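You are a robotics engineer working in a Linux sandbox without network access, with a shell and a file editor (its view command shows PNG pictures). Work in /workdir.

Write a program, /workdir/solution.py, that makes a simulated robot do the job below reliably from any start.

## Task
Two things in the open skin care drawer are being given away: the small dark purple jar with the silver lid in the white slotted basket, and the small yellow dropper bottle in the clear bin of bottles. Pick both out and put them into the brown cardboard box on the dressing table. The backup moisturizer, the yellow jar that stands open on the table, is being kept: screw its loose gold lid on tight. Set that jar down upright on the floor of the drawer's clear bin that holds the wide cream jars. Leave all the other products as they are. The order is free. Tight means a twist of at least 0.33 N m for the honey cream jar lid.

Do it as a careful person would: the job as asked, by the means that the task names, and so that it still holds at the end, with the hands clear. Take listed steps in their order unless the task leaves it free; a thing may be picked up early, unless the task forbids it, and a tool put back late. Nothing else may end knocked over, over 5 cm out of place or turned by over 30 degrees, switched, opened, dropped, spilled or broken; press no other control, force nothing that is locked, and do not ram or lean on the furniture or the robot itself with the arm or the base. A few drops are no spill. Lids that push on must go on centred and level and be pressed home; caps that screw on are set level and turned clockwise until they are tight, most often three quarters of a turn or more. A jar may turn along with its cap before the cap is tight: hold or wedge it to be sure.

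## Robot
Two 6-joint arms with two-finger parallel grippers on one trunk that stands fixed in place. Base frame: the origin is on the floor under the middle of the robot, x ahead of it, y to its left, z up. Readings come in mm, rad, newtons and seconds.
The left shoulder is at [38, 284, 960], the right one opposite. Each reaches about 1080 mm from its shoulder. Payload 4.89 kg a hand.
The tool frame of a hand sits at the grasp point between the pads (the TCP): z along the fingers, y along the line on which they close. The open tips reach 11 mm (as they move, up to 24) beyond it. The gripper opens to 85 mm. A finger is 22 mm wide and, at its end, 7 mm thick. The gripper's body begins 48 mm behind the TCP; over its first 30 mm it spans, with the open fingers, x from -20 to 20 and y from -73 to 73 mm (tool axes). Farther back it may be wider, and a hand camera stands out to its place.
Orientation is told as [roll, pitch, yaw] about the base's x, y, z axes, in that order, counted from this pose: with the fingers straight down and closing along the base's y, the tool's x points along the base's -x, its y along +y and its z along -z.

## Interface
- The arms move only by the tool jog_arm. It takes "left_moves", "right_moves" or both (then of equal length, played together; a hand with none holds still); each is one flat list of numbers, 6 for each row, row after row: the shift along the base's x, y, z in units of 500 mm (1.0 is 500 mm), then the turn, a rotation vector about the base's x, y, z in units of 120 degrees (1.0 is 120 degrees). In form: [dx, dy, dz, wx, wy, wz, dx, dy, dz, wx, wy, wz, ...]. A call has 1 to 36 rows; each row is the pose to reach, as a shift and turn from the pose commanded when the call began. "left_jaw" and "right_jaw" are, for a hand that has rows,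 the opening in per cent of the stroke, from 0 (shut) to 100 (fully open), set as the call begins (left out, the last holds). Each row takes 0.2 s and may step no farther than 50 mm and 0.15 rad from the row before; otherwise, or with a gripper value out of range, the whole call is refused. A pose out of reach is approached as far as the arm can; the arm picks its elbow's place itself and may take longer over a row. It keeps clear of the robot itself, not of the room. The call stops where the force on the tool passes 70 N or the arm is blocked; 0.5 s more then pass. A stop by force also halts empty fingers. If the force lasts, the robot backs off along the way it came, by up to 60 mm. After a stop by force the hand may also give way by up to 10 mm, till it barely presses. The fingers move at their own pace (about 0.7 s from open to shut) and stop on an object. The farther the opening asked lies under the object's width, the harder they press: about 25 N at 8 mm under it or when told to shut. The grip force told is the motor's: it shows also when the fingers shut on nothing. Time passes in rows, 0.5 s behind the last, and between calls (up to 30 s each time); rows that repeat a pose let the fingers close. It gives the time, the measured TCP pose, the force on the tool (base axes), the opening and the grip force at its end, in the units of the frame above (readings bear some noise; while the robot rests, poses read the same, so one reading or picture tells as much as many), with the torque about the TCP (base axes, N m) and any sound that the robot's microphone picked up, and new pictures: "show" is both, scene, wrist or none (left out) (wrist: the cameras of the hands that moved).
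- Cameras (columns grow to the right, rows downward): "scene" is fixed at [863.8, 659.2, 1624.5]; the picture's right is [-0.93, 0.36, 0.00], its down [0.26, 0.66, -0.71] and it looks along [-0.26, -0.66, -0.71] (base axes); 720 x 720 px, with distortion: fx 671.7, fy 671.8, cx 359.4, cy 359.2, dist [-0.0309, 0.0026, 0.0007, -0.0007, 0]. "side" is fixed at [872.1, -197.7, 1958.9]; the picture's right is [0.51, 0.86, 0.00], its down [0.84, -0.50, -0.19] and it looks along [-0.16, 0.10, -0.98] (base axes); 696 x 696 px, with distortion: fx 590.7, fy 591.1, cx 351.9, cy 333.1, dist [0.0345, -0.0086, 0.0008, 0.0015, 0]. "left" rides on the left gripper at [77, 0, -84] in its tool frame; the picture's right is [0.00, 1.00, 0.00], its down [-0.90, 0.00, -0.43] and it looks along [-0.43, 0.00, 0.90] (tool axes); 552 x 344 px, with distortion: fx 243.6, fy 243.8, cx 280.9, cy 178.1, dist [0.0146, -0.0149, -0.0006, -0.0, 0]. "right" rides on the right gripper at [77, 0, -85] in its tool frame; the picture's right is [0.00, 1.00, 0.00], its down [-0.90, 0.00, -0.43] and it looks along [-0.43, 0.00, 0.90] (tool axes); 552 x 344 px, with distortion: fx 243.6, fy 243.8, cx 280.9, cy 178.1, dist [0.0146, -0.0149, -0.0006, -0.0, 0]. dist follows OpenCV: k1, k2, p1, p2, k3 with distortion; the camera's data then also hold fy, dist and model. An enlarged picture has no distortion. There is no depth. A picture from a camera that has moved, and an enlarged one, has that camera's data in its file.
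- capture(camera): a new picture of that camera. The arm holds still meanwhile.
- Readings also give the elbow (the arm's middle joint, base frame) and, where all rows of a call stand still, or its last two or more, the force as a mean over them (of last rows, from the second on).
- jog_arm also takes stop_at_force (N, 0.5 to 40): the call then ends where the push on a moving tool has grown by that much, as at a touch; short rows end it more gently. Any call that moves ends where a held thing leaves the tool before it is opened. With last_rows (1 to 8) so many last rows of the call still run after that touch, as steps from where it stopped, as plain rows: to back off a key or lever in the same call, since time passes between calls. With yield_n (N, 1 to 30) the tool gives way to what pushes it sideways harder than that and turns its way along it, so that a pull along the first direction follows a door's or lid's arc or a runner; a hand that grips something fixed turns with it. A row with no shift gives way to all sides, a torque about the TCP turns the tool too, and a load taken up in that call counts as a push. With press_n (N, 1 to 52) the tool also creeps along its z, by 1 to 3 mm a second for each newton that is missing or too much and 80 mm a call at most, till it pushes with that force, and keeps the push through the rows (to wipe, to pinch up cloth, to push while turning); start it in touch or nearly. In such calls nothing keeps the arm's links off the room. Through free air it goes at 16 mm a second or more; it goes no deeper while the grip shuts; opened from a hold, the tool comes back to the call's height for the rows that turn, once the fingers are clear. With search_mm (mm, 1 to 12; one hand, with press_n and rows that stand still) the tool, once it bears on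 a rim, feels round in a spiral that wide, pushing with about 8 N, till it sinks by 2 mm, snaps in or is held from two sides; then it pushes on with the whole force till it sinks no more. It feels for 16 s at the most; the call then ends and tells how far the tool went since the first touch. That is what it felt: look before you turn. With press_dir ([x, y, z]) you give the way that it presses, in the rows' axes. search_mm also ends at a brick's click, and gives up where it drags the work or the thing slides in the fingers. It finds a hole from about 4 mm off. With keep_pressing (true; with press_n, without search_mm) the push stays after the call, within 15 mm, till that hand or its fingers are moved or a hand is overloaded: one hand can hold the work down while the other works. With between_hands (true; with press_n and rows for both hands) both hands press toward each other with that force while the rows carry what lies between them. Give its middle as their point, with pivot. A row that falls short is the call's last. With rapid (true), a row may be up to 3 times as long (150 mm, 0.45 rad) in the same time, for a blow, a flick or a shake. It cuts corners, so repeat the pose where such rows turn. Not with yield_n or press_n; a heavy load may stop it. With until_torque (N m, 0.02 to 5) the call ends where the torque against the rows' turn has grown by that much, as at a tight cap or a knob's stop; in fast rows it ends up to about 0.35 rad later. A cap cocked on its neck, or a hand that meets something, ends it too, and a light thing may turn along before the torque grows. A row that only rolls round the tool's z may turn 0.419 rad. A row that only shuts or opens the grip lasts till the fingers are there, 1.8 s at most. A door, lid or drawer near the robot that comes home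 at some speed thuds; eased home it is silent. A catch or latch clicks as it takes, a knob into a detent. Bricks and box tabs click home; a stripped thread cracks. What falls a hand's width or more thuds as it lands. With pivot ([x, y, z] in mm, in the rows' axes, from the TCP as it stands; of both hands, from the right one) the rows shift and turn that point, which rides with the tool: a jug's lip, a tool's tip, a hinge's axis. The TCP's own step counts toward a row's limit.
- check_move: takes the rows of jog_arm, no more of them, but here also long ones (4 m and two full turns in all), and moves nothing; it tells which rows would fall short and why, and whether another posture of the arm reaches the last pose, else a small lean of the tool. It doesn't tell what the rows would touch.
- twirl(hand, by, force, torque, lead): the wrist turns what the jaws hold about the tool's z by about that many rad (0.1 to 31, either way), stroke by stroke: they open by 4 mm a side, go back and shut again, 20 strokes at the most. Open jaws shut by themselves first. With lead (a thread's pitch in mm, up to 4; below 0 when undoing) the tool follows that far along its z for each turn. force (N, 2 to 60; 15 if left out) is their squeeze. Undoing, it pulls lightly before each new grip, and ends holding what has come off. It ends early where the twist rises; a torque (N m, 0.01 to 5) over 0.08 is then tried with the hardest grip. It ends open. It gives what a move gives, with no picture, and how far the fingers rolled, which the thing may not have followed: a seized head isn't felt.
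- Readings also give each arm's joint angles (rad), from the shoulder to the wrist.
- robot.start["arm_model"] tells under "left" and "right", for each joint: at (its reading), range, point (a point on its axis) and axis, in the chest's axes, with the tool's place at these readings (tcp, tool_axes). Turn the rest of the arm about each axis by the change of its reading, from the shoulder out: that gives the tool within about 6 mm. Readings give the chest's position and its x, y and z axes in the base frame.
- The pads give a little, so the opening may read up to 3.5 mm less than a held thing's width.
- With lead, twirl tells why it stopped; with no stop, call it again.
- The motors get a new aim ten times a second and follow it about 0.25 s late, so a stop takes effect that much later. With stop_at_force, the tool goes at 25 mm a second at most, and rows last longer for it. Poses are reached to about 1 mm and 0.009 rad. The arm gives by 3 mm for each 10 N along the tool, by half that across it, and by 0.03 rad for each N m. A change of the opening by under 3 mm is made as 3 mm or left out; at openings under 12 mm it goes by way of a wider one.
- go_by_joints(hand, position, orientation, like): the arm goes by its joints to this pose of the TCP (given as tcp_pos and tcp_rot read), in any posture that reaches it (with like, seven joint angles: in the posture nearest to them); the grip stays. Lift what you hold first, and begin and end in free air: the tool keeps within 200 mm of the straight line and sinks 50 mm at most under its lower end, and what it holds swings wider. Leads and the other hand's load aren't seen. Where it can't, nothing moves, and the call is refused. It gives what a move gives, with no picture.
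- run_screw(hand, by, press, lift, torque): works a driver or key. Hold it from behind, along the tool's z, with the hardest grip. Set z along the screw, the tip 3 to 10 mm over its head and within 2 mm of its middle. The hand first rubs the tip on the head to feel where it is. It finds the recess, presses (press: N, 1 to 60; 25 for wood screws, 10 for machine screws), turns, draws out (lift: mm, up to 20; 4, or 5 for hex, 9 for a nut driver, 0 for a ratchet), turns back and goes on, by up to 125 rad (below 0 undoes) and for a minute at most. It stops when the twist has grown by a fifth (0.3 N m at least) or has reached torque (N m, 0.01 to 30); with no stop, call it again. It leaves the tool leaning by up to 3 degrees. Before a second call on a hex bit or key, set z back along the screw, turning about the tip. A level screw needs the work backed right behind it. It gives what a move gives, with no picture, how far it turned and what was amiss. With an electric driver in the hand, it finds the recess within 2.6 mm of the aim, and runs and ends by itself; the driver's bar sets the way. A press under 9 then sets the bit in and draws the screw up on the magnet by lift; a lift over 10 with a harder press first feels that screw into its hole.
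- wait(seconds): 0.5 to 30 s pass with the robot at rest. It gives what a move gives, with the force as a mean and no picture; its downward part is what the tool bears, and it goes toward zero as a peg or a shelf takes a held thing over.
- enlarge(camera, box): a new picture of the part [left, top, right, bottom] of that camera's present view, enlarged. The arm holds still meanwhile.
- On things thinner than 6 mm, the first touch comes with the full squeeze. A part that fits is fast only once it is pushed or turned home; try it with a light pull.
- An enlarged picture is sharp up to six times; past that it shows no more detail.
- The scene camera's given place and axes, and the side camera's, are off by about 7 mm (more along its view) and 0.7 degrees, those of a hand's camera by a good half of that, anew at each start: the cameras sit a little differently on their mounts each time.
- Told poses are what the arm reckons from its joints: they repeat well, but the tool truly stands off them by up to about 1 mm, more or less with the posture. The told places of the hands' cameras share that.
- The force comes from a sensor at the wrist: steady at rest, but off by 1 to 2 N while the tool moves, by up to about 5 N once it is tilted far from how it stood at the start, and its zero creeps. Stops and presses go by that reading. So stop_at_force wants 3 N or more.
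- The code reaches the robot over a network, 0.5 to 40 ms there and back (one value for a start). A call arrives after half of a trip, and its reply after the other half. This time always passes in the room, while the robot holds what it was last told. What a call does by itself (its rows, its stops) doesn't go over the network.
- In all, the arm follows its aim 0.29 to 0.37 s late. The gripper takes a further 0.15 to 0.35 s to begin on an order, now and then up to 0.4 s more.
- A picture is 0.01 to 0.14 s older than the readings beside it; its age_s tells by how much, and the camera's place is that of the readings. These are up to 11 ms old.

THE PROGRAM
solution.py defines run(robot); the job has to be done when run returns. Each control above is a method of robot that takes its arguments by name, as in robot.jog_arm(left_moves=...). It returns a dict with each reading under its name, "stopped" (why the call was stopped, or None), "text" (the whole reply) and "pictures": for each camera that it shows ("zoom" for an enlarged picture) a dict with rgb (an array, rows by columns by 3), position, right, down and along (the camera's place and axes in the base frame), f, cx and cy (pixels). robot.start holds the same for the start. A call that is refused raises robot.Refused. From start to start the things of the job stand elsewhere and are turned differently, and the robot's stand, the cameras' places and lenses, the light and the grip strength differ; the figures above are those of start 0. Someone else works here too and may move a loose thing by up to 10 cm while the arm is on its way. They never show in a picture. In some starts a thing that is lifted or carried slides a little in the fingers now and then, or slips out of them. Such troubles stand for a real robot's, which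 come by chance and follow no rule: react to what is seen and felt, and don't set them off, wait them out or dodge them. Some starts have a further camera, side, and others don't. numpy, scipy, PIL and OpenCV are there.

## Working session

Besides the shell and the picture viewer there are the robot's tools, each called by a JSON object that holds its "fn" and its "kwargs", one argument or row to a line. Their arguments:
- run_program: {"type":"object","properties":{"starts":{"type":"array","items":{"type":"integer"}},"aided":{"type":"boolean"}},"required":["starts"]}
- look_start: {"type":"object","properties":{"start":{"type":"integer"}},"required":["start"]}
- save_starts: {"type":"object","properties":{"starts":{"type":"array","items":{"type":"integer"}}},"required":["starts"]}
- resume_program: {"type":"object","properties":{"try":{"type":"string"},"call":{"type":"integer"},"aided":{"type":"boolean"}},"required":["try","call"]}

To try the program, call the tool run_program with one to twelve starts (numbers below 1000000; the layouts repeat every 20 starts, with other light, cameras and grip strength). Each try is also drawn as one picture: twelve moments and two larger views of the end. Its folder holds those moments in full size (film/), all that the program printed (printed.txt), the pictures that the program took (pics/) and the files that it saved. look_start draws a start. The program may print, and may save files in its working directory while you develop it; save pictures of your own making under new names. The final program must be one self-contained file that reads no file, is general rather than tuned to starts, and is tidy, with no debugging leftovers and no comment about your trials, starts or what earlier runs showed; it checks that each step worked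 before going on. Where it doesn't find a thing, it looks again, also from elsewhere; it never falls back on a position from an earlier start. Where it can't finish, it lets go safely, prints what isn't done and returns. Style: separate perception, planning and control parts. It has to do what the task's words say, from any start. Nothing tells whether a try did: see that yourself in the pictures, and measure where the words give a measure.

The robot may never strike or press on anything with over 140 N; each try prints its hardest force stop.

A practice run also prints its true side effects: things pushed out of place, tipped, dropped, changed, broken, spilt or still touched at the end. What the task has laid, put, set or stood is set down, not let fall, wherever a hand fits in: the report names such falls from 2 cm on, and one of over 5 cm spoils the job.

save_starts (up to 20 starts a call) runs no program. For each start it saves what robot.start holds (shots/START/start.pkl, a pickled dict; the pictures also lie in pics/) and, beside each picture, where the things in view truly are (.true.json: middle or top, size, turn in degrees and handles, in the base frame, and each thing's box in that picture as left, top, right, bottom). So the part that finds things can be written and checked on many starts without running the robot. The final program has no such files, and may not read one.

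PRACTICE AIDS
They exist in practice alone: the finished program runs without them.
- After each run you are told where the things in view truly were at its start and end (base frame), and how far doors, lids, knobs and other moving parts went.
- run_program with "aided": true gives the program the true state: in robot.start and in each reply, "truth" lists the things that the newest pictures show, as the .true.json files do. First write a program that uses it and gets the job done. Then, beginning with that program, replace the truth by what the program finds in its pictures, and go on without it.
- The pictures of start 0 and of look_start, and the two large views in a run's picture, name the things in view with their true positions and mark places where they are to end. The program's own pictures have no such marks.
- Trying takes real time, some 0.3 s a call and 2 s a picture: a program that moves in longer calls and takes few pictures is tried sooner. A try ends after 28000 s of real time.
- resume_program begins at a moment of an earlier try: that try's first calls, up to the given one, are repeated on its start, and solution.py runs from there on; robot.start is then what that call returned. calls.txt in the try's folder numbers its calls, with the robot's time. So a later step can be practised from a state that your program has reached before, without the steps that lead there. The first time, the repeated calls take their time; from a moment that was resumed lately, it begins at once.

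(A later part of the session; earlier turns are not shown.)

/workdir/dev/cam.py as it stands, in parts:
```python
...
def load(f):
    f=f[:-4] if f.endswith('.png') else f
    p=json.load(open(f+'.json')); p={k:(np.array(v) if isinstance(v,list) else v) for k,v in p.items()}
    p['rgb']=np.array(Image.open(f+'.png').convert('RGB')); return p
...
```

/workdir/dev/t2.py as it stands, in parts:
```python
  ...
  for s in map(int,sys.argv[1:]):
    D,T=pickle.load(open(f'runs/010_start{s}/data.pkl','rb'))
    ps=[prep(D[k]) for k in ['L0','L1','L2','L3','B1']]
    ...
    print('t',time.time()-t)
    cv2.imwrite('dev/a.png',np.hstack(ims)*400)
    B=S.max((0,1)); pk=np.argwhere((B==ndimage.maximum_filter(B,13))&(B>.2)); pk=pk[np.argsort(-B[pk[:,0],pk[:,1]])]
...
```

```bash
cd /workdir; for r in 004_start0 008_start10 009_start10; do echo "== $r"; sed -n '/^def run/,$p' runs/$r/solution.py; done
```

```text
== 004_start0
def run(robot):
    b=Bot(robot); T={t['name']:t for t in robot.start['truth']}
    o=np.array(T['cream bin']['top']);o[2]=0
    box=np.array(T['give-away box']['centre'])
    b.move('right',[550,-350,1050],rot(0,0,0))
    for name,yaw,w,tipz,op,foot,dy in (('retinol cream jar',-1.57,42,786,56,758,-40),('glow oil bottle',0.12,21,779,31,733,40)):
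        c=np.array(T[name]['centre']); z=tipz+tip(w)
        b.move('left',[c[0],c[1],900],rot(0,0,yaw),jaw=op/.85)
        b.move('left',[c[0],c[1],z+45],rot(0,0,yaw)); b.move('left',[c[0],c[1],z+45],rot(0,0,yaw))
        b.move('left',[c[0],c[1],z],rot(0,0,yaw),stop_at_force=5,show='wrist')
        b.jaw('left',0,show='wrist')
        b.move('left',[c[0],c[1],z+830-foot+10],rot(0,0,yaw),step=15,show='both')
        print(b.upd(robot.wait(seconds=0.5))['left_wrist_force'])
        b.truth('left',name)
        s=o+[160,-290,0]
        b.move('left',[s[0],s[1],z+830-foot+10],rot(0,0,0),step=30)
        b.move('left',[s[0],s[1],z+760-foot+8],rot(0,0,0),step=30)
        b.move('left',[s[0],s[1],z+760-foot-8],rot(0,0,0),stop_at_force=4,step=2)
        b.jaw('left',op+10,show='both')
        b.move('left',[s[0],s[1],950],rot(0,0,0)); b.truth('left',name)
        b.move('left',[600,300,1000],rot(0,0,0))
        z=z+760-foot
        b.move('right',[s[0],s[1],930],rot(0,0,0),jaw=(op+15)/.85)
        b.move('right',[s[0],s[1],z],rot(0,0,0),show='wrist')
        b.jaw('right',0,show='wrist')
        b.move('right',[s[0],s[1],z+110],rot(0,0,0),step=20)
        b.move('right',[box[0]-10,box[1]+dy,z+110],rot(0,0,0),step=30,show='both')
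        b.move('right',[box[0]-10,box[1]+dy,z+12],rot(0,0,0),step=30)
        b.move('right',[box[0]-10,box[1]+dy,z-8],rot(0,0,0),stop_at_force=4,step=2)
        b.jaw('right',op+4,show='both')
        b.move('right',[box[0]-10,box[1]+dy,950],rot(0,0,0)); b.truth('right',name)
== 008_start10
def run(robot):
    b=Bot(robot); h='left'; be=np.radians(15)
    b.upd(robot.wait(seconds=0.5)); W=[725,5.5]
    z=794+tip(62)
    b.move(h,[W[0],W[1],840],rot(0,0,be+0.6),jaw=88)
    b.move(h,[W[0],W[1],z],rot(0,0,be+0.6),stop_at_force=5)
    b.jaw(h,0)
    def both():
        r=b.upd(robot.wait(seconds=0.5)); print('   wait',r['left_wrist_torque'],r['right_wrist_torque'],r['left_wrist_force'],r['right_wrist_force'],r['left_tcp_rot'],r['right_tcp_rot'])
    both(); jl(b,h)
    turn(b,h,-1.2,per=0.06,until_torque=0.2); both(); jl(b,h)
    b.jaw(h,74); b.move(h,[W[0],W[1],z-0.5],rot(0,0,be+0.6)); b.jaw(h,0); both(); jl(b,h)
    turn(b,h,-0.6,per=0.03,until_torque=0.2); both(); jl(b,h)
    for i in range(12):
        r=turn(b,h,-0.03,per=0.03); both(); jl(b,h)
        if r['left_wrist_torque'][2]>0.9: break
    b.jaw(h,74); both(); jl(b,h)
== 009_start10
def run(robot):
    b=Bot(robot); h='left'; be=np.radians(15)
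    b.upd(robot.wait(seconds=0.5)); W=np.array([725,5.3,0])
    z=794+tip(62)
    b.jaw(h,0)
    for i in range(10):
        r=turn(b,h,-0.1,per=0.03,hold=3); print(r['right_wrist_torque']); jl(b,h)
    b.jaw(h,74)
    b.jaw('right',85)
    u=np.array([np.cos(be),np.sin(be),0])
    p=b.pose('right')[0]
    b.move('right',p-u*100); b.move('right',p-u*120+[0,-100,170]); b.move('right',[560,-300,1000],rot(0,0,0))
    b.move(h,[W[0],W[1],z],rot(0,0,0),jaw=100)
    z=772+tip(62)
    b.move(h,[W[0],W[1],z],rot(0,0,0)); b.jaw(h,0)
    b.move(h,[W[0],W[1],z+80],rot(0,0,0))
    g=np.array([568-32,335+50])
    b.move(h,[g[0]+70,g[1]-10,z+80],rot(0,0,1.5))
    b.move(h,[g[0],g[1],z+80],rot(0,0,2.9),show='both')
    b.move(h,[g[0],g[1],z-35],rot(0,0,2.9),stop_at_force=4,show='both')
    b.jaw(h,70,show='both')
    b.move(h,[g[0],g[1],900],rot(0,0,2.9)); jl(b,h)
```

```bash
cd /workdir; cat > dev/t4.py <<'EOF'
import json,glob,numpy as np
def truth(s):
    T={}
    for f in glob.glob(f'shots/{s}/pics/*.true.json'):
        d=json.load(open(f)); d=d if isinstance(d,list) else d.get('things',d)
        for t in d: T[t['name']]=t
    return T
def boxd(p,b):
    a=np.radians(b['yaw']); d=np.array(p[:2])-b['centre'][:2]; u=np.abs([d@[np.cos(a),np.sin(a)],d@[-np.sin(a),np.cos(a)]])-[120,90]
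    return np.linalg.norm(np.maximum(u,0))
if __name__=='__main__':
  for s in range(20):
    T=truth(s); o=np.array(T['cream bin']['top'])[:2]; j=np.array(T['honey cream jar']['centre'][:2]); l=np.array(T['honey cream jar lid']['centre'][:2]); b=T['give-away box']
    near=min(((np.linalg.norm(np.array(t['centre'][:2])-j)-max(t['size'][:2])/2,n,t['foot_top_z'][1]) for n,t in T.items() if 'foot_top_z' in t and 'honey' not in n and 'box' not in n and t['foot_top_z'][0]>=755 and t['centre'][1]<o[1]-220))
    print(s,o,'jar',j-o,'dL %.0f dR %.0f'%(np.linalg.norm(j-[60,420]),np.linalg.norm(j-[60,-420])),'lid',l-o,'dR %.0f'%np.linalg.norm(l-[60,-420]),'j-l %.0f'%np.linalg.norm(j-l),'box',np.array(b['centre'][:2])-o,b['yaw'],'b-j %.0f b-l %.0f b-w %.0f'%(boxd(j,b),boxd(l,b),boxd(o+[157,-330],b)),'near %.0f %s %s'%near)
EOF
python3 dev/t4.py
```

```text
Traceback (most recent call last):
  File "/workdir/dev/t4.py", line 13, in <module>
    T=truth(s); o=np.array(T['cream bin']['top'])[:2]; j=np.array(T['honey cream jar']['centre'][:2]); l=np.array(T['honey cream jar lid']['centre'][:2]); b=T['give-away box']
                                                                                                                  ~^^^^^^^^^^^^^^^^^^^^^^^
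KeyError: 'honey cream jar lid'
```

```bash
cd /workdir; sed -i "s/l=np.array(T\['honey cream jar lid'\]\['centre'\]\[:2\])/l=np.array(T['honey cream jar lid']['centre'][:2]) if 'honey cream jar lid' in T else o+[262,-465]/; s/j=np.array(T\['honey cream jar'\]\['centre'\]\[:2\])/j=np.array(T.get('honey cream jar',{'centre':[0,0]})['centre'][:2])/" dev/t4.py; python3 dev/t4.py
```

```text
Traceback (most recent call last):
  File "/workdir/dev/t4.py", line 14, in <module>
    near=min(((np.linalg.norm(np.array(t['centre'][:2])-j)-max(t['size'][:2])/2,n,t['foot_top_z'][1]) for n,t in T.items() if 'foot_top_z' in t and 'honey' not in n and 'box' not in n and t['foot_top_z'][0]>=755 and t['centre'][1]<o[1]-220))
ValueError: min() iterable argument is empty
```

```bash
cd /workdir; sed -i "s/t\['centre'\]\[1\]<o\[1\]-220))/t['centre'][1]<o[1]-220),default=(0,'-',0))/" dev/t4.py; python3 dev/t4.py
```

```text
0 [618. 285.] jar [ 307. -349.] dL 991 dR 935 lid [ 262. -465.] dR 854 j-l 124 box [ 247. -743.] 97.0 b-j 264 b-l 154 b-w 301 near 0 - 0
1 [568. 385.] jar [ 243. -289.] dL 818 dR 911 lid [ 262. -465.] dR 842 j-l 177 box [ 234. -843.] 120.0 b-j 405 b-l 229 b-w 376 near 0 - 0
2 [518. 285.] jar [ 151. -447.] dL 842 dR 661 lid [ 262. -465.] dR 759 j-l 112 box [ 194. -786.] 108.0 b-j 216 b-l 180 b-w 325 near 0 - 0
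3 [518. 285.] jar [ 353. -466.] dL 1009 dR 845 lid [ 262. -465.] dR 759 j-l 91 box [ 221. -831.] -18.0 b-j 298 b-l 271 b-w 379 near 0 - 0
4 [568. 385.] jar [ 286. -317.] dL 869 dR 932 lid [ 262. -465.] dR 842 j-l 150 box [ 219. -812.] -119.0 b-j 357 b-l 208 b-w 336 near 0 - 0
5 [518. 385.] jar [ 152. -314.] dL 703 dR 783 lid [ 262. -465.] dR 796 j-l 187 box [ 249. -819.] -73.0 b-j 391 b-l 216 b-w 375 near 0 - 0
6 [568. 285.] jar [ 182. -389.] dL 866 dR 759 lid [ 262. -465.] dR 807 j-l 110 box [ 225. -785.] 52.0 b-j 250 b-l 173 b-w 313 near 0 - 0
7 [518. 335.] jar [ 235. -263.] dL 775 dR 850 lid [ 262. -465.] dR 776 j-l 204 box [ 238. -811.] 93.0 b-j 427 b-l 224 b-w 365 near 0 - 0
8 [568. 385.] jar [ 163. -377.] dL 787 dR 796 lid [ 262. -465.] dR 842 j-l 132 box [ 201. -724.] -81.0 b-j 229 b-l 127 b-w 276 near 0 - 0
9 [618. 335.] jar [ 233. -279.] dL 871 dR 923 lid [ 262. -465.] dR 870 j-l 188 box [ 218. -745.] -39.0 b-j 325 b-l 157 b-w 271 near 0 - 0
10 [568. 335.] jar [ 171. -375.] dL 820 dR 778 lid [ 262. -465.] dR 823 j-l 128 box [ 233. -650.] -99.0 b-j 143 b-l 67 b-w 187 near 0 - 0
11 [568. 335.] jar [ 134. -290.] dL 743 dR 793 lid [ 262. -465.] dR 823 j-l 217 box [ 200. -700.] -113.0 b-j 266 b-l 121 b-w 224 near 0 - 0
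12 [518. 385.] jar [ 167. -362.] dL 740 dR 766 lid [ 262. -465.] dR 796 j-l 140 box [ 222. -610.] 176.0 b-j 154 b-l 57 b-w 185 near 0 - 0
13 [618. 335.] jar [ 165. -317.] dL 827 dR 845 lid [ 262. -465.] dR 870 j-l 177 box [ 230. -883.] -50.0 b-j 420 b-l 271 b-w 408 near 0 - 0
14 [568. 335.] jar [ 320. -354.] dL 937 dR 920 lid [ 262. -465.] dR 823 j-l 125 box [ 206. -801.] 115.0 b-j 312 b-l 191 b-w 334 near 0 - 0
15 [568. 335.] jar [ 203. -286.] dL 802 dR 852 lid [ 262. -465.] dR 823 j-l 188 box [ 241. -835.] 84.0 b-j 422 b-l 250 b-w 376 near 0 - 0
16 [518. 335.] jar [ 235. -308.] dL 797 dR 825 lid [ 262. -465.] dR 776 j-l 159 box [ 219. -830.] 102.0 b-j 389 b-l 230 b-w 382 near 0 - 0
17 [518. 335.] jar [ 305. -296.] dL 853 dR 890 lid [ 262. -465.] dR 776 j-l 174 box [ 237. -628.] -2.0 b-j 244 b-l 74 b-w 205 near 0 - 0
18 [568. 285.] jar [ 144. -277.] dL 771 dR 780 lid [ 262. -465.] dR 807 j-l 222 box [ 210. -731.] -40.0 b-j 310 b-l 148 b-w 256 near 0 - 0
19 [568. 335.] jar [ 170. -387.] dL 826 dR 771 lid [ 262. -465.] dR 823 j-l 121 box [ 221. -753.] -106.0 b-j 226 b-l 168 b-w 283 near 0 - 0
```

```bash
mkdir -p /workdir/src; cd /workdir; cat > src/ctl0.py <<'EOF'
import numpy as np, pickle, cv2
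from dataclasses import dataclass, field, replace
from scipy.spatial.transform import Rotation
DOWN = np.diag([-1.0, 1.0, -1.0])
def heading(a): return np.array([np.cos(a), np.sin(a)])
class Pose:
    def __init__(self, xy, z, yaw, lean=(0.0, 0.0)):
        self.position = np.array([xy[0], xy[1], z], float)
        self.yaw = float(yaw)
        self.lean = np.array(lean, float)
    @property
    def rotation(self):
        return (Rotation.from_rotvec([*self.lean, 0.0]) * Rotation.from_rotvec([0, 0, self.yaw])).as_matrix() @ DOWN
    @property
    def xy(self): return self.position[:2]
    @property
    def z(self): return self.position[2]
    def at(self, xy=None, z=None, yaw=None):
        return Pose(self.xy if xy is None else xy, self.z if z is None else z, self.yaw if yaw is None else yaw, self.lean)
    def towards(self, other, s):
        p = self.position + s * (other.position - self.position)
        return Pose(p, p[2], self.yaw + s * (other.yaw - self.yaw), self.lean + s * (other.lean - self.lean))
def lean_along(a, angle): return angle * np.array([np.sin(a), -np.cos(a)])
def tip(w): return 11+57.15*(np.sqrt(1-((w/2-4.6)/57.15)**2)-0.746)*13/14.3
class Trouble(Exception): pass
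LOG=open('log.txt','w')
def log(*a): print(*a,file=LOG,flush=True)
class Arm:
    def __init__(self, robot, side, readings):
        self.robot, self.side, self.readings = robot, side, readings
        self.sign = 1 if side == "left" else -1
        self.base = np.array(robot.start["arm_model"][side]["point"][0][:2])
    def read(self, name): return np.array(self.readings[f"{self.side}_{name}"], float)
    @property
    def pose(self):
        turn = Rotation.from_euler("xyz", self.read("tcp_rot"))
        up = turn.apply([0, 0, 1.0])
        axis = np.array([-up[1], up[0]])
        lean = axis * np.arccos(np.clip(up[2], -1, 1)) / max(np.linalg.norm(axis), 1e-9)
        yaw = (Rotation.from_rotvec([*-lean, 0]) * turn).as_rotvec()[2]
        q = self.read("joint angles")
        yaw += 2 * np.pi * np.round((self.sign * (q[6] - q[0]) - yaw) / (2 * np.pi))
        p = self.read("tcp_pos")
        return Pose(p, p[2], yaw, lean)
    def mid_yaw(self, xy):
        d = np.asarray(xy) - self.base
        return np.arctan2(d[1], d[0]) + self.sign * np.arcsin(138 / np.linalg.norm(d))
    def jog(self, rows, opening=None, **o):
        if opening is not None: o[f"{self.side}_jaw"] = float(np.clip(opening / 0.85, 0, 100))
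        r = self.robot.jog_arm(**{f"{self.side}_moves": np.ravel(rows).tolist()}, **o)
        self.readings.update(r)
        extra=[l for l in r['text'].split('\n') if l and not l.startswith(('left','right','chest','time'))]
        log(r['time'],self.side,len(rows),o,self.read('tcp_pos'),round(self.pose.yaw,3),self.pose.lean.round(3),'w',self.read('width'),'g',self.read('grasp_force'),'F',self.read('wrist_force'),'T',self.read('wrist_torque'),r['stopped'],extra)
        return r["stopped"]
    def move(self, *goals, opening=None, pace=40.0, spin=0.14, **o):
        path = [self.pose]
        for g in goals:
            a = path[-1]
            n = int(np.ceil(max(np.linalg.norm(g.position - a.position) / pace, (abs(g.yaw - a.yaw) + np.linalg.norm(g.lean - a.lean)) / spin, 1)))
            path += [a.towards(g, k / n) for k in range(1, n + 1)]
        for i in range(0, len(path) - 1, 36):
            a = path[i]
            rows = [np.r_[(p.position - a.position) / 500, Rotation.from_matrix(p.rotation @ a.rotation.T).as_rotvec() / np.radians(120)] for p in path[i + 1:i + 37]]
            s = self.jog(rows, opening, **o)
            if s: return s
        e=np.linalg.norm(self.pose.position-goals[-1].position); ey=abs(self.pose.yaw-goals[-1].yaw)
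        if e>3 or ey>.03: log('   SHORT',round(e,1),round(ey,2))
    def jaw(self, w): return self.jog(np.zeros((1, 6)), w)
EOF
cat > src/aided1.py <<'EOF'
J,L,P,Y,B='honey cream jar','honey cream jar lid','retinol cream jar','glow oil bottle','give-away box'
def run(robot):
    D=[]; T={t['name']:t for t in robot.start['truth']}
    try: job(robot,D,T)
    except Trouble as e: print('TROUBLE',e); log('TROUBLE',e)
    pickle.dump((D,T),open('data.pkl','wb'))
def job(robot,D,T):
    rd=dict(robot.start); l=Arm(robot,'left',rd); r=Arm(robot,'right',rd)
    def snap(a,tag):
        rep=robot.capture(camera=a.side); seen={t['name']:t for t in rep.get('truth',[])}
        for n in (J,L,P,Y,B):
            if n in seen and n in T and np.linalg.norm(np.array(seen[n]['centre'])-T[n]['centre'])>3: log('   truth',tag,n,T[n]['centre'],'->',seen[n]['centre'],seen[n].get('tilt'))
        T.update(seen)
        p=rep['pictures'][a.side]; D.append(dict(p,tag=tag,side=a.side,tcp=(a.pose.position,a.pose.rotation),width=float(a.read('width')),truth=seen))
    def xy(n): return np.array(T[n]['centre'][:2])
    def look(a,tag,pose): a.move(pose); snap(a,tag)
    def over(point,z,yaw,ahead=0.19,level=780): return Pose(np.array(point)+heading(yaw)*(77-ahead*(z+84-level)),z,yaw)
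    LP=Pose((480,430),1100,0); RP=Pose((520,-420),1100,0)
    l.move(LP)
    look(r,'Ra',Pose((740,-50),1100,0)); look(r,'Rd',Pose((760,-80),1060,-1.5))
    look(r,'Rb',Pose((740,-400),1100,0)); look(r,'Rc',Pose((780,-330),1060,1.5))
    r.move(RP)
    look(l,'L0',Pose((600,300),1120,0))
    o=np.array(T['cream bin']['top'][:2]); c=o+[75,-30]
    for k,yaw in enumerate((-1.5,0,1.5,2.8)): look(l,f'L{k+1}',over(c,1010,yaw))
    l.move(LP)
    def carry(a,n,*goals,**o):
        w=float(a.read('width')); s=a.move(*goals,**o)
        if (s and 'stop_at_force' not in o) or abs(a.read('width')-w)>3:
            print('LOST',n,s); rd.update(robot.wait(seconds=1.5)); snap(a,'lost'); 
            rep=robot.capture(camera='scene')
            print([ (t['centre'],t['tilt']) for t in rep['truth'] if t['name']==n], 'tcp',a.pose.position,a.read('width'))
            a.move(a.pose.at(z=a.pose.z+60),opening=85); snap(a,'lost2'); print(T[n]['centre'],T[n]['tilt'])
            raise Trouble('lost '+n)
        return s
    def pick(a,n,yaw,tipz,w,op,up):
        z=tipz+tip(w)
        for k in range(4):
            p=xy(n); d=p-a.base; ex=max(0,np.linalg.norm(d)-860); az=np.arctan2(d[1],d[0])
            lean=lean_along(az,ex/240); y=az if ex>0 and n==J else yaw
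            if n!=J: lean=(0,0)
            g=Pose(p,z,y,lean)
            a.move(g.at(z=max(z+90,a.pose.z*0+900 if n in(P,Y) else 0)),opening=op); snap(a,'hover '+n)
            if np.linalg.norm(xy(n)-p)>2: print('MOVED before hover',n,p,xy(n)); continue
            a.move(g.at(z=z+45)); s=a.move(g,stop_at_force=6)
            if s: print('BLOCKED',n,s); snap(a,'blocked'); a.move(g.at(z=z+90)); snap(a,'blocked2'); continue
            a.jaw(0)
            if abs(a.read('width')-w)>3.5: print('MISSED',n,a.read('width')); a.jaw(op); a.move(g.at(z=z+90)); snap(a,'missed'); continue
            if up: 
                carry(a,n,g.at(z=z+up),pace=15); snap(a,'held '+n)
                log('   in hand',n,np.array(T[n]['centre'])-a.pose.position,T[n]['tilt'])
            return g
        raise Trouble('pick '+n)
    def put(a,n,g,op):
        carry(a,n,g.at(z=a.pose.z),pace=30); snap(a,'over '+n); log('   in hand',n,np.array(T[n]['centre'])-a.pose.position,T[n]['tilt'])
        carry(a,n,g.at(z=g.z+15),pace=25)
        s=carry(a,n,g.at(z=g.z-6),stop_at_force=4); log('   touch',n,a.pose.z-g.z,s)
        if abs(a.pose.z-g.z)>3: print('touch',n,round(a.pose.z-g.z,1))
        if op: a.jaw(op)
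    W=o+[157,-330]
    g=pick(r,J,1.57,774,62,80,50)
    put(r,J,g.at(xy=W),76)
    r.move(r.pose.at(z=850)); y=r.pose.yaw
    g=Pose(W,774+tip(62),y-1.57 if y>0.8 else y+1.57); r.move(g.at(z=850)); snap(r,'centre'); r.move(g,stop_at_force=6); r.jaw(0); r.jaw(76); r.move(g.at(z=880)); snap(r,'centred')
    log('   jar off',xy(J)-W)
    g=pick(r,L,0.0 if T[B]['centre'][1]<xy(L)[1]-230 else -1.57,762,62,78,70)
    y0=r.mid_yaw(W)+2.3
    put(r,L,Pose(W,815,y0),0)
    z0=r.pose.z; s=r.move(r.pose.at(yaw=y0-5),press_n=7,until_torque=0.3); log('   sank',z0-r.pose.z,s)
    r.jaw(76); r.move(r.pose.at(z=900)); snap(r,'lidded'); log('   lidded',T[L]['centre'],T[L]['tilt'],T[J]['centre'])
    be=np.radians(15); u=heading(be); W=xy(J)
    hold=Pose(W-9*u,778,be,lean_along(be,np.radians(75)))
    r.move(Pose(W-100*u,900,be),hold.at(xy=hold.xy-90*u,z=888),opening=85)
    r.move(hold.at(xy=hold.xy-90*u)); snap(r,'hold'); s=r.move(hold,stop_at_force=6); r.jaw(0)
    if s or abs(r.read('width')-62)>3: raise Trouble('hold')
    g=Pose(W,794+tip(62),be+.6); l.move(g.at(z=1000),opening=74); l.move(g.at(z=900)); snap(l,'tighten'); l.move(g.at(z=840)); 
    for k in range(8):
        l.move(g,stop_at_force=6); t0=l.read('wrist_torque')[2]; l.jaw(0)
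        s=l.move(g.at(yaw=be-.6),spin=0.04,until_torque=0.5)
        l.jaw(74)
        if s: break
    l.move(l.pose.at(z=900)); snap(l,'tight'); log('   tight',T[L]['centre'],(T[L]['yaw']-T[J]['yaw'])%360)
    r.jaw(85); r.move(hold.at(xy=hold.xy-100*u)); r.move(hold.at(xy=hold.xy-120*u+[0,-100],z=950),RP)
    g=pick(l,J,0.3,782,62,78,85)
    S=o+[-33,41]; carry(l,J,Pose(S+[70,-20],l.pose.z,1.5),pace=30)
    put(l,J,Pose(S,g.z-26,2.9),69); l.move(l.pose.at(z=920)); snap(l,'binned')
    for n,yaw,w,tipz,op,foot,dy in ((P,-1.57,42,786,56,758,-45),(Y,0.12,21,779,31,733,45)):
        l.move(l.pose.at(z=920))
        g=pick(l,n,yaw,tipz,w,op,845-foot)
        S=o+[160,-310]
        put(l,n,Pose(S,g.z+760-foot,0),op+10); l.move(l.pose.at(z=920)); snap(l,'relay '+n); l.move(Pose((600,330),1000,0))
        r.move(Pose(S,920,0)); g=pick(r,n,0,tipz+760-foot,w,op+15,105)
        a=np.radians(T[B]['yaw']); yb=(a+np.pi/2)%np.pi-np.pi/2
        put(r,n,Pose(xy(B)+dy*heading(a),g.z+4,yb),op); r.move(r.pose.at(z=950)); snap(r,'boxed '+n)
    r.move(RP); l.move(LP)
    print('done',rd['time'])
EOF
cat src/ctl0.py src/aided1.py > solution.py; python3 -c "import ast;ast.parse(open('solution.py').read())"; rm -f log.txt
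```

```text
(no output)
```

{"fn": "run_program", "kwargs": {
  "starts": [30,31],
  "aided": true
}}

```text
start 30: the program ran to its end; ended at 262 s after 157 calls; force stops 0; side effects: none; picture: runs/011_start30/film.png
truly, at the start (base frame, mm): retinol cream jar middle [707.0, 179.0, 779.0], turned 0.0 degrees; give-away box middle [801.0, -315.0, 805.0], turned -99.0 degrees; glow oil bottle middle [767.0, 338.0, 757.0], turned -90.0 degrees; honey cream jar middle [739.0, -40.0, 780.0], turned 94.0 degrees; cream bin top [568.0, 335.0, 734.0], turned -90.0 degrees; day lotion bottle cap middle [731.0, 342.0, 813.0], turned -90.0 degrees; vitamin serum bottle cap middle [671.0, 283.0, 802.0], turned -90.0 degrees; rose lotion bottle cap middle [619.0, 246.0, 807.0], turned -90.0 degrees; renewing serum bottle dropper middle [672.0, 247.0, 786.0], turned -90.0 degrees; essence bottle cap middle [715.0, 251.0, 809.0], turned -90.0 degrees; peptide serum bottle dropper middle [718.0, 295.0, 783.0], turned -90.0 degrees; cream spatula middle [600.0, 356.0, 780.0], turned -62.0 degrees; face mist bottle cap middle [745.0, 426.0, 801.0], turned -50.0 degrees; plumping cream jar lid middle [600.0, 356.0, 771.0], turned -90.0 degrees; barrier cream jar lid middle [596.0, 415.0, 776.0], turned -90.0 degrees; cleansing oil bottle cap middle [767.0, 385.0, 792.0], turned -70.0 degrees
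truly, at the end (base frame, mm): retinol cream jar middle [808.0, -271.0, 785.0], turned 170.0 degrees; give-away box middle [801.0, -315.0, 805.0], turned -99.0 degrees; glow oil bottle middle [800.0, -360.0, 787.0], turned -17.0 degrees; honey cream jar middle [534.0, 376.0, 753.0], turned -127.0 degrees; cream bin top [568.0, 335.0, 734.0], turned -90.0 degrees; honey cream jar lid middle [534.0, 376.0, 771.0], turned -57.0 degrees; barrier cream jar lid middle [596.0, 415.0, 776.0], turned -90.0 degrees; cream spatula middle [600.0, 356.0, 780.0], turned -62.0 degrees; neck cream jar lid middle [527.0, 260.0, 790.0], turned -90.0 degrees; plumping cream jar lid middle [600.0, 356.0, 771.0], turned -90.0 degrees; barrier cream jar middle [596.0, 415.0, 757.0], turned -90.0 degrees; rose lotion bottle cap middle [619.0, 246.0, 807.0], turned -90.0 degrees; plumping cream jar middle [600.0, 356.0, 755.0], turned -90.0 degrees; cream bin middle [568.0, 335.0, 757.0], turned -90.0 degrees; vitamin serum bottle cap middle [671.0, 283.0, 802.0], turned -90.0 degrees; neck cream jar middle [527.0, 260.0, 764.0], turned -90.0 degrees
truly, parts that move: skin care drawer slides from 0 (shut) to 445 (open) mm: 445 at the start, 445 to 445 on the way, 445 at the end
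done 262.4

start 31: the program ran to its end; ended at 264 s after 165 calls; force stops 0; side effects: none; picture: runs/011_start31/film.png
truly, at the start (base frame, mm): retinol cream jar middle [707.0, 179.0, 779.0], turned 0.0 degrees; give-away box middle [768.0, -365.0, 805.0], turned -113.0 degrees; glow oil bottle middle [767.0, 338.0, 757.0], turned -90.0 degrees; honey cream jar middle [702.0, 45.0, 780.0], turned -29.0 degrees; cream bin top [568.0, 335.0, 734.0], turned -90.0 degrees; rose lotion bottle cap middle [619.0, 246.0, 807.0], turned -90.0 degrees; neck cream jar lid middle [527.0, 260.0, 790.0], turned -90.0 degrees; renewing serum bottle dropper middle [672.0, 248.0, 786.0], turned -90.0 degrees; vitamin serum bottle cap middle [671.0, 283.0, 802.0], turned -90.0 degrees; essence bottle cap middle [715.0, 251.0, 809.0], turned -90.0 degrees; lip scrub jar lid middle [642.0, 197.0, 775.0], turned 111.0 degrees; retinol cream jar lid middle [707.0, 179.0, 794.0], turned 0.0 degrees; day lotion bottle cap middle [731.0, 342.0, 813.0], turned -90.0 degrees; peptide serum bottle dropper middle [718.0, 295.0, 783.0], turned -90.0 degrees; rose lotion bottle middle [619.0, 246.0, 768.0], turned -90.0 degrees; neck cream jar middle [527.0, 260.0, 764.0], turned -90.0 degrees
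truly, at the end (base frame, mm): retinol cream jar middle [785.0, -323.0, 785.0], turned 157.0 degrees; give-away box middle [768.0, -365.0, 805.0], turned -113.0 degrees; glow oil bottle middle [755.0, -409.0, 787.0], turned -29.0 degrees; honey cream jar middle [535.0, 376.0, 753.0], turned 106.0 degrees; cream bin top [568.0, 335.0, 734.0], turned -90.0 degrees; honey cream jar lid middle [535.0, 376.0, 771.0], turned -143.0 degrees; barrier cream jar lid middle [596.0, 415.0, 776.0], turned -90.0 degrees; cream spatula middle [600.0, 356.0, 780.0], turned -62.0 degrees; neck cream jar lid middle [527.0, 260.0, 790.0], turned -90.0 degrees; plumping cream jar lid middle [600.0, 356.0, 771.0], turned -90.0 degrees; barrier cream jar middle [596.0, 415.0, 757.0], turned -90.0 degrees; glow oil bottle dropper middle [755.0, -409.0, 805.0], turned -29.0 degrees; rose lotion bottle cap middle [619.0, 246.0, 807.0], turned -90.0 degrees; plumping cream jar middle [600.0, 356.0, 755.0], turned -90.0 degrees; cream bin middle [568.0, 335.0, 757.0], turned -90.0 degrees; vitamin serum bottle cap middle [671.0, 283.0, 802.0], turned -90.0 degrees
truly, parts that move: skin care drawer slides from 0 (shut) to 445 (open) mm: 445 at the start, 444.9 to 445 on the way, 444.9 at the end
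MISSED honey cream jar 0.0
touch honey cream jar 4.9
done 264.4
```

```bash
cd /workdir; cut -c1-260 runs/011_start30/log.txt | sed 's/left_jaw/lj/; s/right_jaw/rj/; s/stop_at_force/saf/' | sed -n '12,75p'
```

```text
35.0 left 21 {} [ 480.3  429.6 1099.7] -0.002 [ 0.003 -0.   ] w 85.1 g 0.1 F [-0.2  0.  -0.1] T [-0.01  0.   -0.01] None []
39.2 right 13 {'rj': 94.11764705882354} [738.9 -41.  882.9] 1.569 [-0.002 -0.004] w 80.6 g 0.0 F [-0.3 -0.2 -0.1] T [ 0.03 -0.05  0.01] None []
41.2 right 2 {} [739.4 -38.9 837.3] 1.569 [0.005 0.007] w 80.6 g 0.0 F [ 0.  -0.1  0.9] T [0.   0.   0.02] None []
43.7 right 2 {'saf': 6} [738.7 -40.  791.8] 1.569 [-0.003 -0.001] w 80.6 g 0.1 F [ 0.  -0.2  0.5] T [0.02 0.01 0.02] None []
45.8 right 1 {'rj': 0.0} [738.6 -40.1 791.9] 1.569 [-0.003 -0.001] w 61.6 g 42.9 F [-0.2  0.3  0.4] T [-0.04 -0.03  0.01] None []
47.3 right 4 {} [738.9 -40.1 842.4] 1.569 [-0.003 -0.001] w 61.6 g 42.1 F [-0.2 -0.3 -2. ] T [ 0.04 -0.03  0.  ] None []
   truth held honey cream jar honey cream jar [739.0, -40.0, 780.0] -> [739.0, -40.0, 830.0] 0
   in hand honey cream jar [  0.1   0.1 -12.4] 0
48.4 right 2 {} [725.6   4.2 841.6] 1.578 [ 0.005 -0.002] w 61.6 g 42.4 F [-0.3  0.  -1.5] T [ 0.01 -0.07  0.02] None []
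   truth over honey cream jar honey cream jar [739.0, -40.0, 830.0] -> [726.0, 4.0, 830.0] 1
   in hand honey cream jar [  0.4  -0.2 -11.6] 1
49.5 right 2 {} [724.5   5.9 808. ] 1.569 [-0.002 -0.003] w 61.6 g 41.9 F [-0.2 -0.2 -1.3] T [ 0.01 -0.02  0.02] None []
51.1 right 1 {'saf': 4} [724.7   4.7 791.7] 1.569 [-0.002 -0.002] w 61.6 g 42.4 F [-0.4  0.1 -0.7] T [-0.01  0.    0.01] stopped in row 1 (right hand): the force on the tool changed by as much as was asked; the commanded pose now lies on the row's li
   touch honey cream jar -0.6209150848368381 stopped in row 1 (right hand): the force on the tool changed by as much as was asked; the commanded pose now lies on the row's line, as far along as the tool got
52.4 right 1 {'rj': 89.41176470588236} [724.7   4.7 791.7] 1.569 [-0.002 -0.002] w 76.0 g 0.1 F [-0.4 -0.2  0.4] T [ 0.02 -0.05  0.01] None []
53.5 right 2 {} [725.1   5.4 849.7] 1.569 [-0.002  0.002] w 76.0 g 0.0 F [-0.2  0.2 -0.2] T [-0.03 -0.03  0.01] None []
56.5 right 12 {} [725.    5.  849.8] -0.002 [ 0.002 -0.   ] w 76.0 g 0.1 F [-0.4 -0.2  0.5] T [ 0.02 -0.05  0.  ] None []
   truth centre honey cream jar [726.0, 4.0, 830.0] -> [725.0, 4.0, 780.0] 0
59.5 right 2 {'saf': 6} [725.4   4.8 792.7] -0.0 [0.002 0.002] w 76.0 g 0.1 F [-0.4 -0.2  0.6] T [ 0.04 -0.07  0.02] None []
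61.5 right 1 {'rj': 0.0} [725.4   4.7 793. ] 0.0 [-0.     0.002] w 61.6 g 42.6 F [-1.  -0.5  1.2] T [ 0.   -0.08  0.02] None []
62.7 right 1 {'rj': 89.41176470588236} [725.5   4.7 793. ] 0.0 [-0.  0.] w 76.0 g 0.0 F [-0.4 -0.2  0.9] T [ 0.02 -0.06  0.02] None []
64.0 right 3 {} [724.3   4.4 880.1] 0.0 [-0.  0.] w 76.0 g 0.1 F [-0.1  0.1  0.2] T [-0.01  0.    0.  ] None []
   jar off [0. 0.]
67.1 right 12 {'rj': 91.76470588235294} [ 830.3 -129.2  869.9] -1.569 [0.002 0.007] w 78.7 g 0.2 F [-0.4  0.  -0.2] T [-0.01 -0.06  0.01] None []
68.2 right 2 {} [ 829.6 -130.6  825.1] -1.576 [-0.007 -0.004] w 78.7 g 0.0 F [-0.4  0.1  0.8] T [ 0.   -0.05  0.03] None []
70.7 right 2 {'saf': 6} [ 829.7 -129.   780.7] -1.568 [ 0.002 -0.002] w 78.7 g 0.0 F [-0.4 -0.4  0.6] T [ 0.06 -0.07  0.03] None []
72.8 right 1 {'rj': 0.0} [ 829.9 -129.4  781.5] -1.568 [ 0.002 -0.002] w 61.9 g 42.6 F [-1.   0.3  3.5] T [-0.04 -0.08  0.02] None []
74.5 right 5 {} [ 830.3 -130.4  849.4] -1.568 [ 0.002 -0.002] w 61.9 g 42.6 F [-0.3 -0.1 -0.4] T [ 0.02 -0.03  0.01] None []
   truth held honey cream jar lid honey cream jar lid [830.0, -130.0, 766.0] -> [830.0, -131.0, 834.0] 0
   in hand honey cream jar lid [ -0.3  -0.6 -15.4] 0
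81.4 right 31 {} [724.9   5.5 849. ] 2.691 [0.001 0.002] w 61.9 g 42.5 F [ 0.  -0.4 -0.2] T [0.07 0.02 0.02] None []
   truth over honey cream jar lid honey cream jar lid [830.0, -131.0, 834.0] -> [725.0, 6.0, 834.0] 0
   in hand honey cream jar lid [  0.1   0.5 -15. ] 0
82.3 right 1 {} [725.4   4.8 830.6] 2.689 [0.001 0.002] w 61.9 g 42.8 F [0.1 0.  0.7] T [ 0.02 -0.01  0.04] None []
83.9 right 1 {'saf': 4} [725.4   4.6 815.3] 2.698 [-0.001 -0.007] w 61.9 g 42.4 F [-0.1 -0.1  1.9] T [ 0.01 -0.05  0.02] stopped in row 1 (right hand): the force on the tool changed by as much as was asked; the commanded pose now lies on the row's li
   touch honey cream jar lid 0.2999999999999545 stopped in row 1 (right hand): the force on the tool changed by as much as was asked; the commanded pose now lies on the row's line, as far along as the tool got
91.8 right 36 {'press_n': 7, 'until_torque': 0.3} [725.2   4.4 813.1] -2.307 [-0.003 -0.003] w 61.9 g 42.7 F [-1.  -2.9  7.3] T [0.01 0.19 0.09] None []
   sank 2.199999999999932 None
93.5 right 1 {'rj': 89.41176470588236} [725.2   4.3 813.1] -2.309 [-0.001 -0.001] w 76.4 g 0.0 F [-0.4  0.   0.5] T [-0.01 -0.05  0.04] None []
94.7 right 3 {} [724.5   5.1 896.7] -2.309 [-0.001 -0.001] w 76.4 g 0.0 F [ 0.2  0.4 -0.1] T [-0.04  0.04  0.01] None []
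   SHORT 3.5 0.0
   truth lidded honey cream jar lid [725.0, 6.0, 834.0] -> [725.0, 4.0, 798.0] 0
   lidded [725.0, 4.0, 798.0] 0 [725.0, 4.0, 780.0]
101.2 right 29 {'rj': 100.0} [629.6 -22.2 888.7] 0.268 [ 0.348 -1.26 ] w 85.1 g 0.1 F [ 0.8  1.2 -1.1] T [ 0.01 -0.1  -0.15] None []
102.5 right 3 {} [629.8 -21.7 777.5] 0.259 [ 0.336 -1.272] w 85.1 g 0.0 F [ 1.1  1.2 -0.7] T [ 0.01 -0.06 -0.13] None []
106.8 right 3 {'saf': 6} [716.    2.1 778.1] 0.259 [ 0.336 -1.262] w 85.1 g 0.1 F [ 0.3  1.2 -1.3] T [ 0.   -0.18 -0.19] None []
108.9 right 1 {'rj': 0.0} [715.8   2.1 778.3] 0.259 [ 0.335 -1.262] w 61.9 g 42.4 F [ 0.5  1.4 -1.5] T [ 0.04 -0.21 -0.2 ] None []
112.2 left 13 {'lj': 87.05882352941177} [725.    3.5 999.7] 0.859 [0.002 0.002] w 74.5 g 0.2 F [-0.5  0.3  0.1] T [-0.07 -0.05  0.  ] None []
113.5 left 3 {} [725.1   4.5 900. ] 0.859 [-0.  0.] w 74.5 g 0.1 F [-0.5  0.3  0.1] T [-0.04 -0.04 -0.02] None []
114.6 left 2 {} [725.1   4.3 840.4] 0.867 [-0.  0.] w 74.5 g 0.0 F [-0.6  0.2  0.3] T [-0.05 -0.08  0.01] None []
116.4 left 1 {'saf': 6} [724.7   3.5 812.4] 0.859 [-0.  0.] w 74.5 g 0.0 F [ 0.5 -0.2  1.2] T [-0.06  0.04  0.01] None []
118.3 left 1 {'lj': 0.0} [724.5   3.5 812.4] 0.859 [-0.001 -0.002] w 61.9 g 42.9 F [-0.1  0.4  0.7] T [-0.05  0.01  0.  ] None []
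125.4 left 30 {'until_torque': 0.5} [724.8   4.7 811.9] -0.323 [-0.003 -0.001] w 61.9 g 42.3 F [-0.7  0.4  0.5] T [ 0.06 -0.13  0.37] None []
126.7 left 1 {'lj': 87.05882352941177} [725.3   4.4 812.1] -0.335 [-0.002 -0.002] w 74.5 g 0.0 F [0.4 1.7 0.6] T [-0.06 -0.05 -0.01] None []
129.1 left 9 {'saf': 6} [725.4   4.  812.7] 0.859 [-0.002  0.001] w 74.5 g 0.1 F [1.2 0.3 1.4] T [-0.04 -0.04 -0.04] None []
131.2 left 1 {'lj': 0.0} [725.1   3.7 812.5] 0.861 [-0.003 -0.   ] w 61.9 g 42.9 F [-0.2 -0.5  0. ] T [-0.06 -0.12 -0.01] None []
133.3 left 31 {'until_torque': 0.5} [724.9   3.6 812.5] 0.745 [-0.003  0.   ] w 61.9 g 42.3 F [-0.8  0.6  0.2] T [-0.03 -0.07 -0.06] stopped in row 4 (left hand): the torque grew by the amount asked; the commanded pose is now the measured one ['stopped in row 
134.5 left 1 {'lj': 87.05882352941177} [724.9   3.5 812.6] 0.749 [-0.003  0.   ] w 74.5 g 0.1 F [-0.3  0.2  0.7] T [-0.05 -0.03  0.  ] None []
135.8 left 3 {} [724.5   3.6 900.1] 0.751 [-0.003  0.   ] w 74.5 g 0.1 F [-0.5  0.6 -0.2] T [-0.11 -0.03 -0.03] None []
   tight [725.0, 4.0, 797.0] 70.0
137.3 right 1 {'rj': 100.0} [715.8   2.2 778.2] 0.248 [ 0.321 -1.266] w 85.1 g 0.1 F [ 0.9  1.4 -0.8] T [-0.02 -0.09 -0.17] None []
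138.7 right 3 {} [620.1 -24.1 778.2] 0.258 [ 0.335 -1.263] w 85.1 g 0.0 F [ 1.2  1.7 -1.2] T [ 0.01 -0.12 -0.23] None []
143.0 right 18 {} [ 519.7 -420.2 1099.9] 0.0 [ 0.006 -0.005] w 85.1 g 0.1 F [-0.1  0.   0.3] T [ 0.   -0.01  0.01] None []
144.5 left 4 {'lj': 91.76470588235294} [724.9   4.4 890. ] 0.3 [-0.003  0.001] w 78.3 g 0.2 F [-0.3  0.2  0.6] T [-0.05 -0.03  0.01] None []
```

```bash
cd /workdir; grep -v '^[0-9]' runs/011_start31/log.txt | cut -c1-200; grep -n "until_torque" runs/011_start31/log.txt | cut -c1-330
```

```text
   truth missed honey cream jar [702.0, 45.0, 780.0] -> [730.0, -35.0, 780.0] 0
   truth held honey cream jar honey cream jar [730.0, -35.0, 780.0] -> [730.0, -35.0, 829.0] 0
   in hand honey cream jar [  0.    0.3 -13.2] 0
   truth over honey cream jar honey cream jar [730.0, -35.0, 829.0] -> [725.0, 5.0, 829.0] 1
   in hand honey cream jar [ -0.2  -0.1 -13.5] 1
   touch honey cream jar 0.6790849151631164 stopped in row 1 (right hand): the force on the tool changed by as much as was asked; the commanded pose now lies on the row's line, as far along as the too
   truth centre honey cream jar [725.0, 5.0, 829.0] -> [724.0, 5.0, 780.0] 0
   jar off [-1.  0.]
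   truth held honey cream jar lid honey cream jar lid [830.0, -130.0, 766.0] -> [830.0, -130.0, 837.0] 0
   in hand honey cream jar lid [  0.2  -0.3 -13.4] 0
   truth over honey cream jar lid honey cream jar lid [830.0, -130.0, 837.0] -> [724.0, 5.0, 838.0] 0
   in hand honey cream jar lid [ -1.2   0.1 -12.7] 0
   touch honey cream jar lid -2.0 stopped in row 1 (right hand): the force on the tool changed by as much as was asked; the commanded pose now lies on the row's line, as far along as the tool got
   sank 2.2999999999999545 None
   truth lidded honey cream jar lid [724.0, 5.0, 838.0] -> [724.0, 4.0, 798.0] 0
   lidded [724.0, 4.0, 798.0] 0 [724.0, 4.0, 780.0]
   tight [724.0, 4.0, 797.0] 111.0
   truth held honey cream jar honey cream jar [724.0, 4.0, 780.0] -> [724.0, 4.0, 865.0] 0
   truth held honey cream jar honey cream jar lid [724.0, 4.0, 797.0] -> [724.0, 4.0, 882.0] 0
   in hand honey cream jar [  0.2   0.4 -20.3] 0
   truth over honey cream jar honey cream jar [724.0, 4.0, 865.0] -> [535.0, 377.0, 859.0] 1
   truth over honey cream jar honey cream jar lid [724.0, 4.0, 882.0] -> [535.0, 377.0, 877.0] 1
   in hand honey cream jar [ -0.6   0.4 -26.2] 1
   touch honey cream jar 4.879084915163162 stopped in row 1 (left hand): the force on the tool changed by as much as was asked; the commanded pose now lies on the row's line, as far along as the tool 
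   truth binned honey cream jar [535.0, 377.0, 859.0] -> [535.0, 376.0, 753.0] 0
   truth binned honey cream jar lid [535.0, 377.0, 877.0] -> [535.0, 376.0, 771.0] 0
   truth held retinol cream jar retinol cream jar [708.0, 179.0, 779.0] -> [708.0, 179.0, 866.0] 0
   in hand retinol cream jar [  0.2  -0.3 -29.2] 0
   truth over retinol cream jar retinol cream jar [708.0, 179.0, 866.0] -> [729.0, 25.0, 867.0] 0
   in hand retinol cream jar [  0.5   0.  -28.9] 0
   touch retinol cream jar -0.31131537280975863 stopped in row 1 (left hand): the force on the tool changed by as much as was asked; the commanded pose now lies on the row's line, as far along as the 
   truth relay retinol cream jar retinol cream jar [729.0, 25.0, 867.0] -> [728.0, 25.0, 781.0] 0
   truth held retinol cream jar retinol cream jar [728.0, 25.0, 781.0] -> [728.0, 25.0, 885.0] 0
   in hand retinol cream jar [  0.    0.5 -29.6] 0
   truth over retinol cream jar retinol cream jar [728.0, 25.0, 885.0] -> [786.0, -323.0, 885.0] 0
   in hand retinol cream jar [ -0.2   0.4 -29.8] 0
   touch retinol cream jar 0.9886846271901959 stopped in row 1 (right hand): the force on the tool changed by as much as was asked; the commanded pose now lies on the row's line, as far along as the t
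   truth boxed retinol cream jar retinol cream jar [786.0, -323.0, 885.0] -> [785.0, -323.0, 785.0] 0
   truth held glow oil bottle glow oil bottle [767.0, 338.0, 757.0] -> [767.0, 339.0, 868.0] 0
   in hand glow oil bottle [ -0.3   0.7 -46.4] 0
   truth over glow oil bottle glow oil bottle [767.0, 339.0, 868.0] -> [728.0, 25.0, 868.0] 0
   in hand glow oil bottle [  0.1   0.3 -46.3] 0
   touch glow oil bottle -0.0188497738396336 stopped in row 1 (left hand): the force on the tool changed by as much as was asked; the commanded pose now lies on the row's line, as far along as the too
   truth relay glow oil bottle glow oil bottle [728.0, 25.0, 868.0] -> [728.0, 26.0, 783.0] 0
   truth held glow oil bottle glow oil bottle [728.0, 26.0, 783.0] -> [727.0, 26.0, 888.0] 0
   in hand glow oil bottle [ -0.7  -0.1 -46.9] 0
   truth over glow oil bottle glow oil bottle [727.0, 26.0, 888.0] -> [750.0, -407.0, 888.0] 0
   in hand glow oil bottle [  0.   -0.3 -46.4] 0
   touch glow oil bottle 0.38115022616045735 stopped in row 1 (right hand): the force on the tool changed by as much as was asked; the commanded pose now lies on the row's line, as far along as the to
   truth boxed glow oil bottle glow oil bottle [750.0, -407.0, 888.0] -> [755.0, -409.0, 787.0] 0
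55:94.3 right 36 {'press_n': 7, 'until_torque': 0.3} [725.3   4.7 810.7] -2.307 [ 0.001 -0.001] w 61.3 g 29.1 F [ 1.4 -0.9  5.8] T [-0.01  0.07  0.07] None []
70:129.9 left 30 {'until_torque': 0.5} [723.6   4.3 811.8] -0.326 [ 0.002 -0.001] w 61.6 g 31.0 F [-0.1  0.  -3.7] T [0.01 0.01 0.34] None []
74:138.8 left 30 {'until_torque': 0.5} [723.9   3.7 812.6] 0.716 [-0.  0.] w 61.6 g 30.6 F [0.5 0.  0.7] T [ 0.03  0.08 -0.08] stopped in row 5 (left hand): the torque grew by the amount asked; the commanded pose is now the measured one ['stopped in row 5 (left hand): the torque grew by the amount asked; the commanded pose is no
```

```bash
cd /workdir; cat > dev/dsheet.py <<'EOF'
import pickle,sys,numpy as np,cv2
def sheet(items,out,cols,w=450):
    ims=[]
    for name,im in items:
        im=cv2.resize(np.ascontiguousarray(im[...,::-1]),(w,int(im.shape[0]*w/im.shape[1])),interpolation=cv2.INTER_AREA); cv2.putText(im,name,(3,12),0,.45,(0,0,255),1); ims.append(im)
    h=max(i.shape[0] for i in ims); ims=[np.pad(i,((0,h-i.shape[0]),(0,0),(0,0))) for i in ims]
    while len(ims)%cols: ims.append(ims[0]*0)
    cv2.imwrite(out,np.vstack([np.hstack(ims[i:i+cols]) for i in range(0,len(ims),cols)]))
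if __name__=='__main__':
    D,T=pickle.load(open(sys.argv[1]+'/data.pkl','rb')); a,b=(int(sys.argv[2]),int(sys.argv[3])) if len(sys.argv)>2 else (0,99)
    sheet([(f"{i} {d['tag']}",d['rgb']) for i,d in enumerate(D) if a<=i<b],'dev/a.png',5,400)
EOF
python3 dev/dsheet.py runs/011_start30
```

```text
(no output)
```

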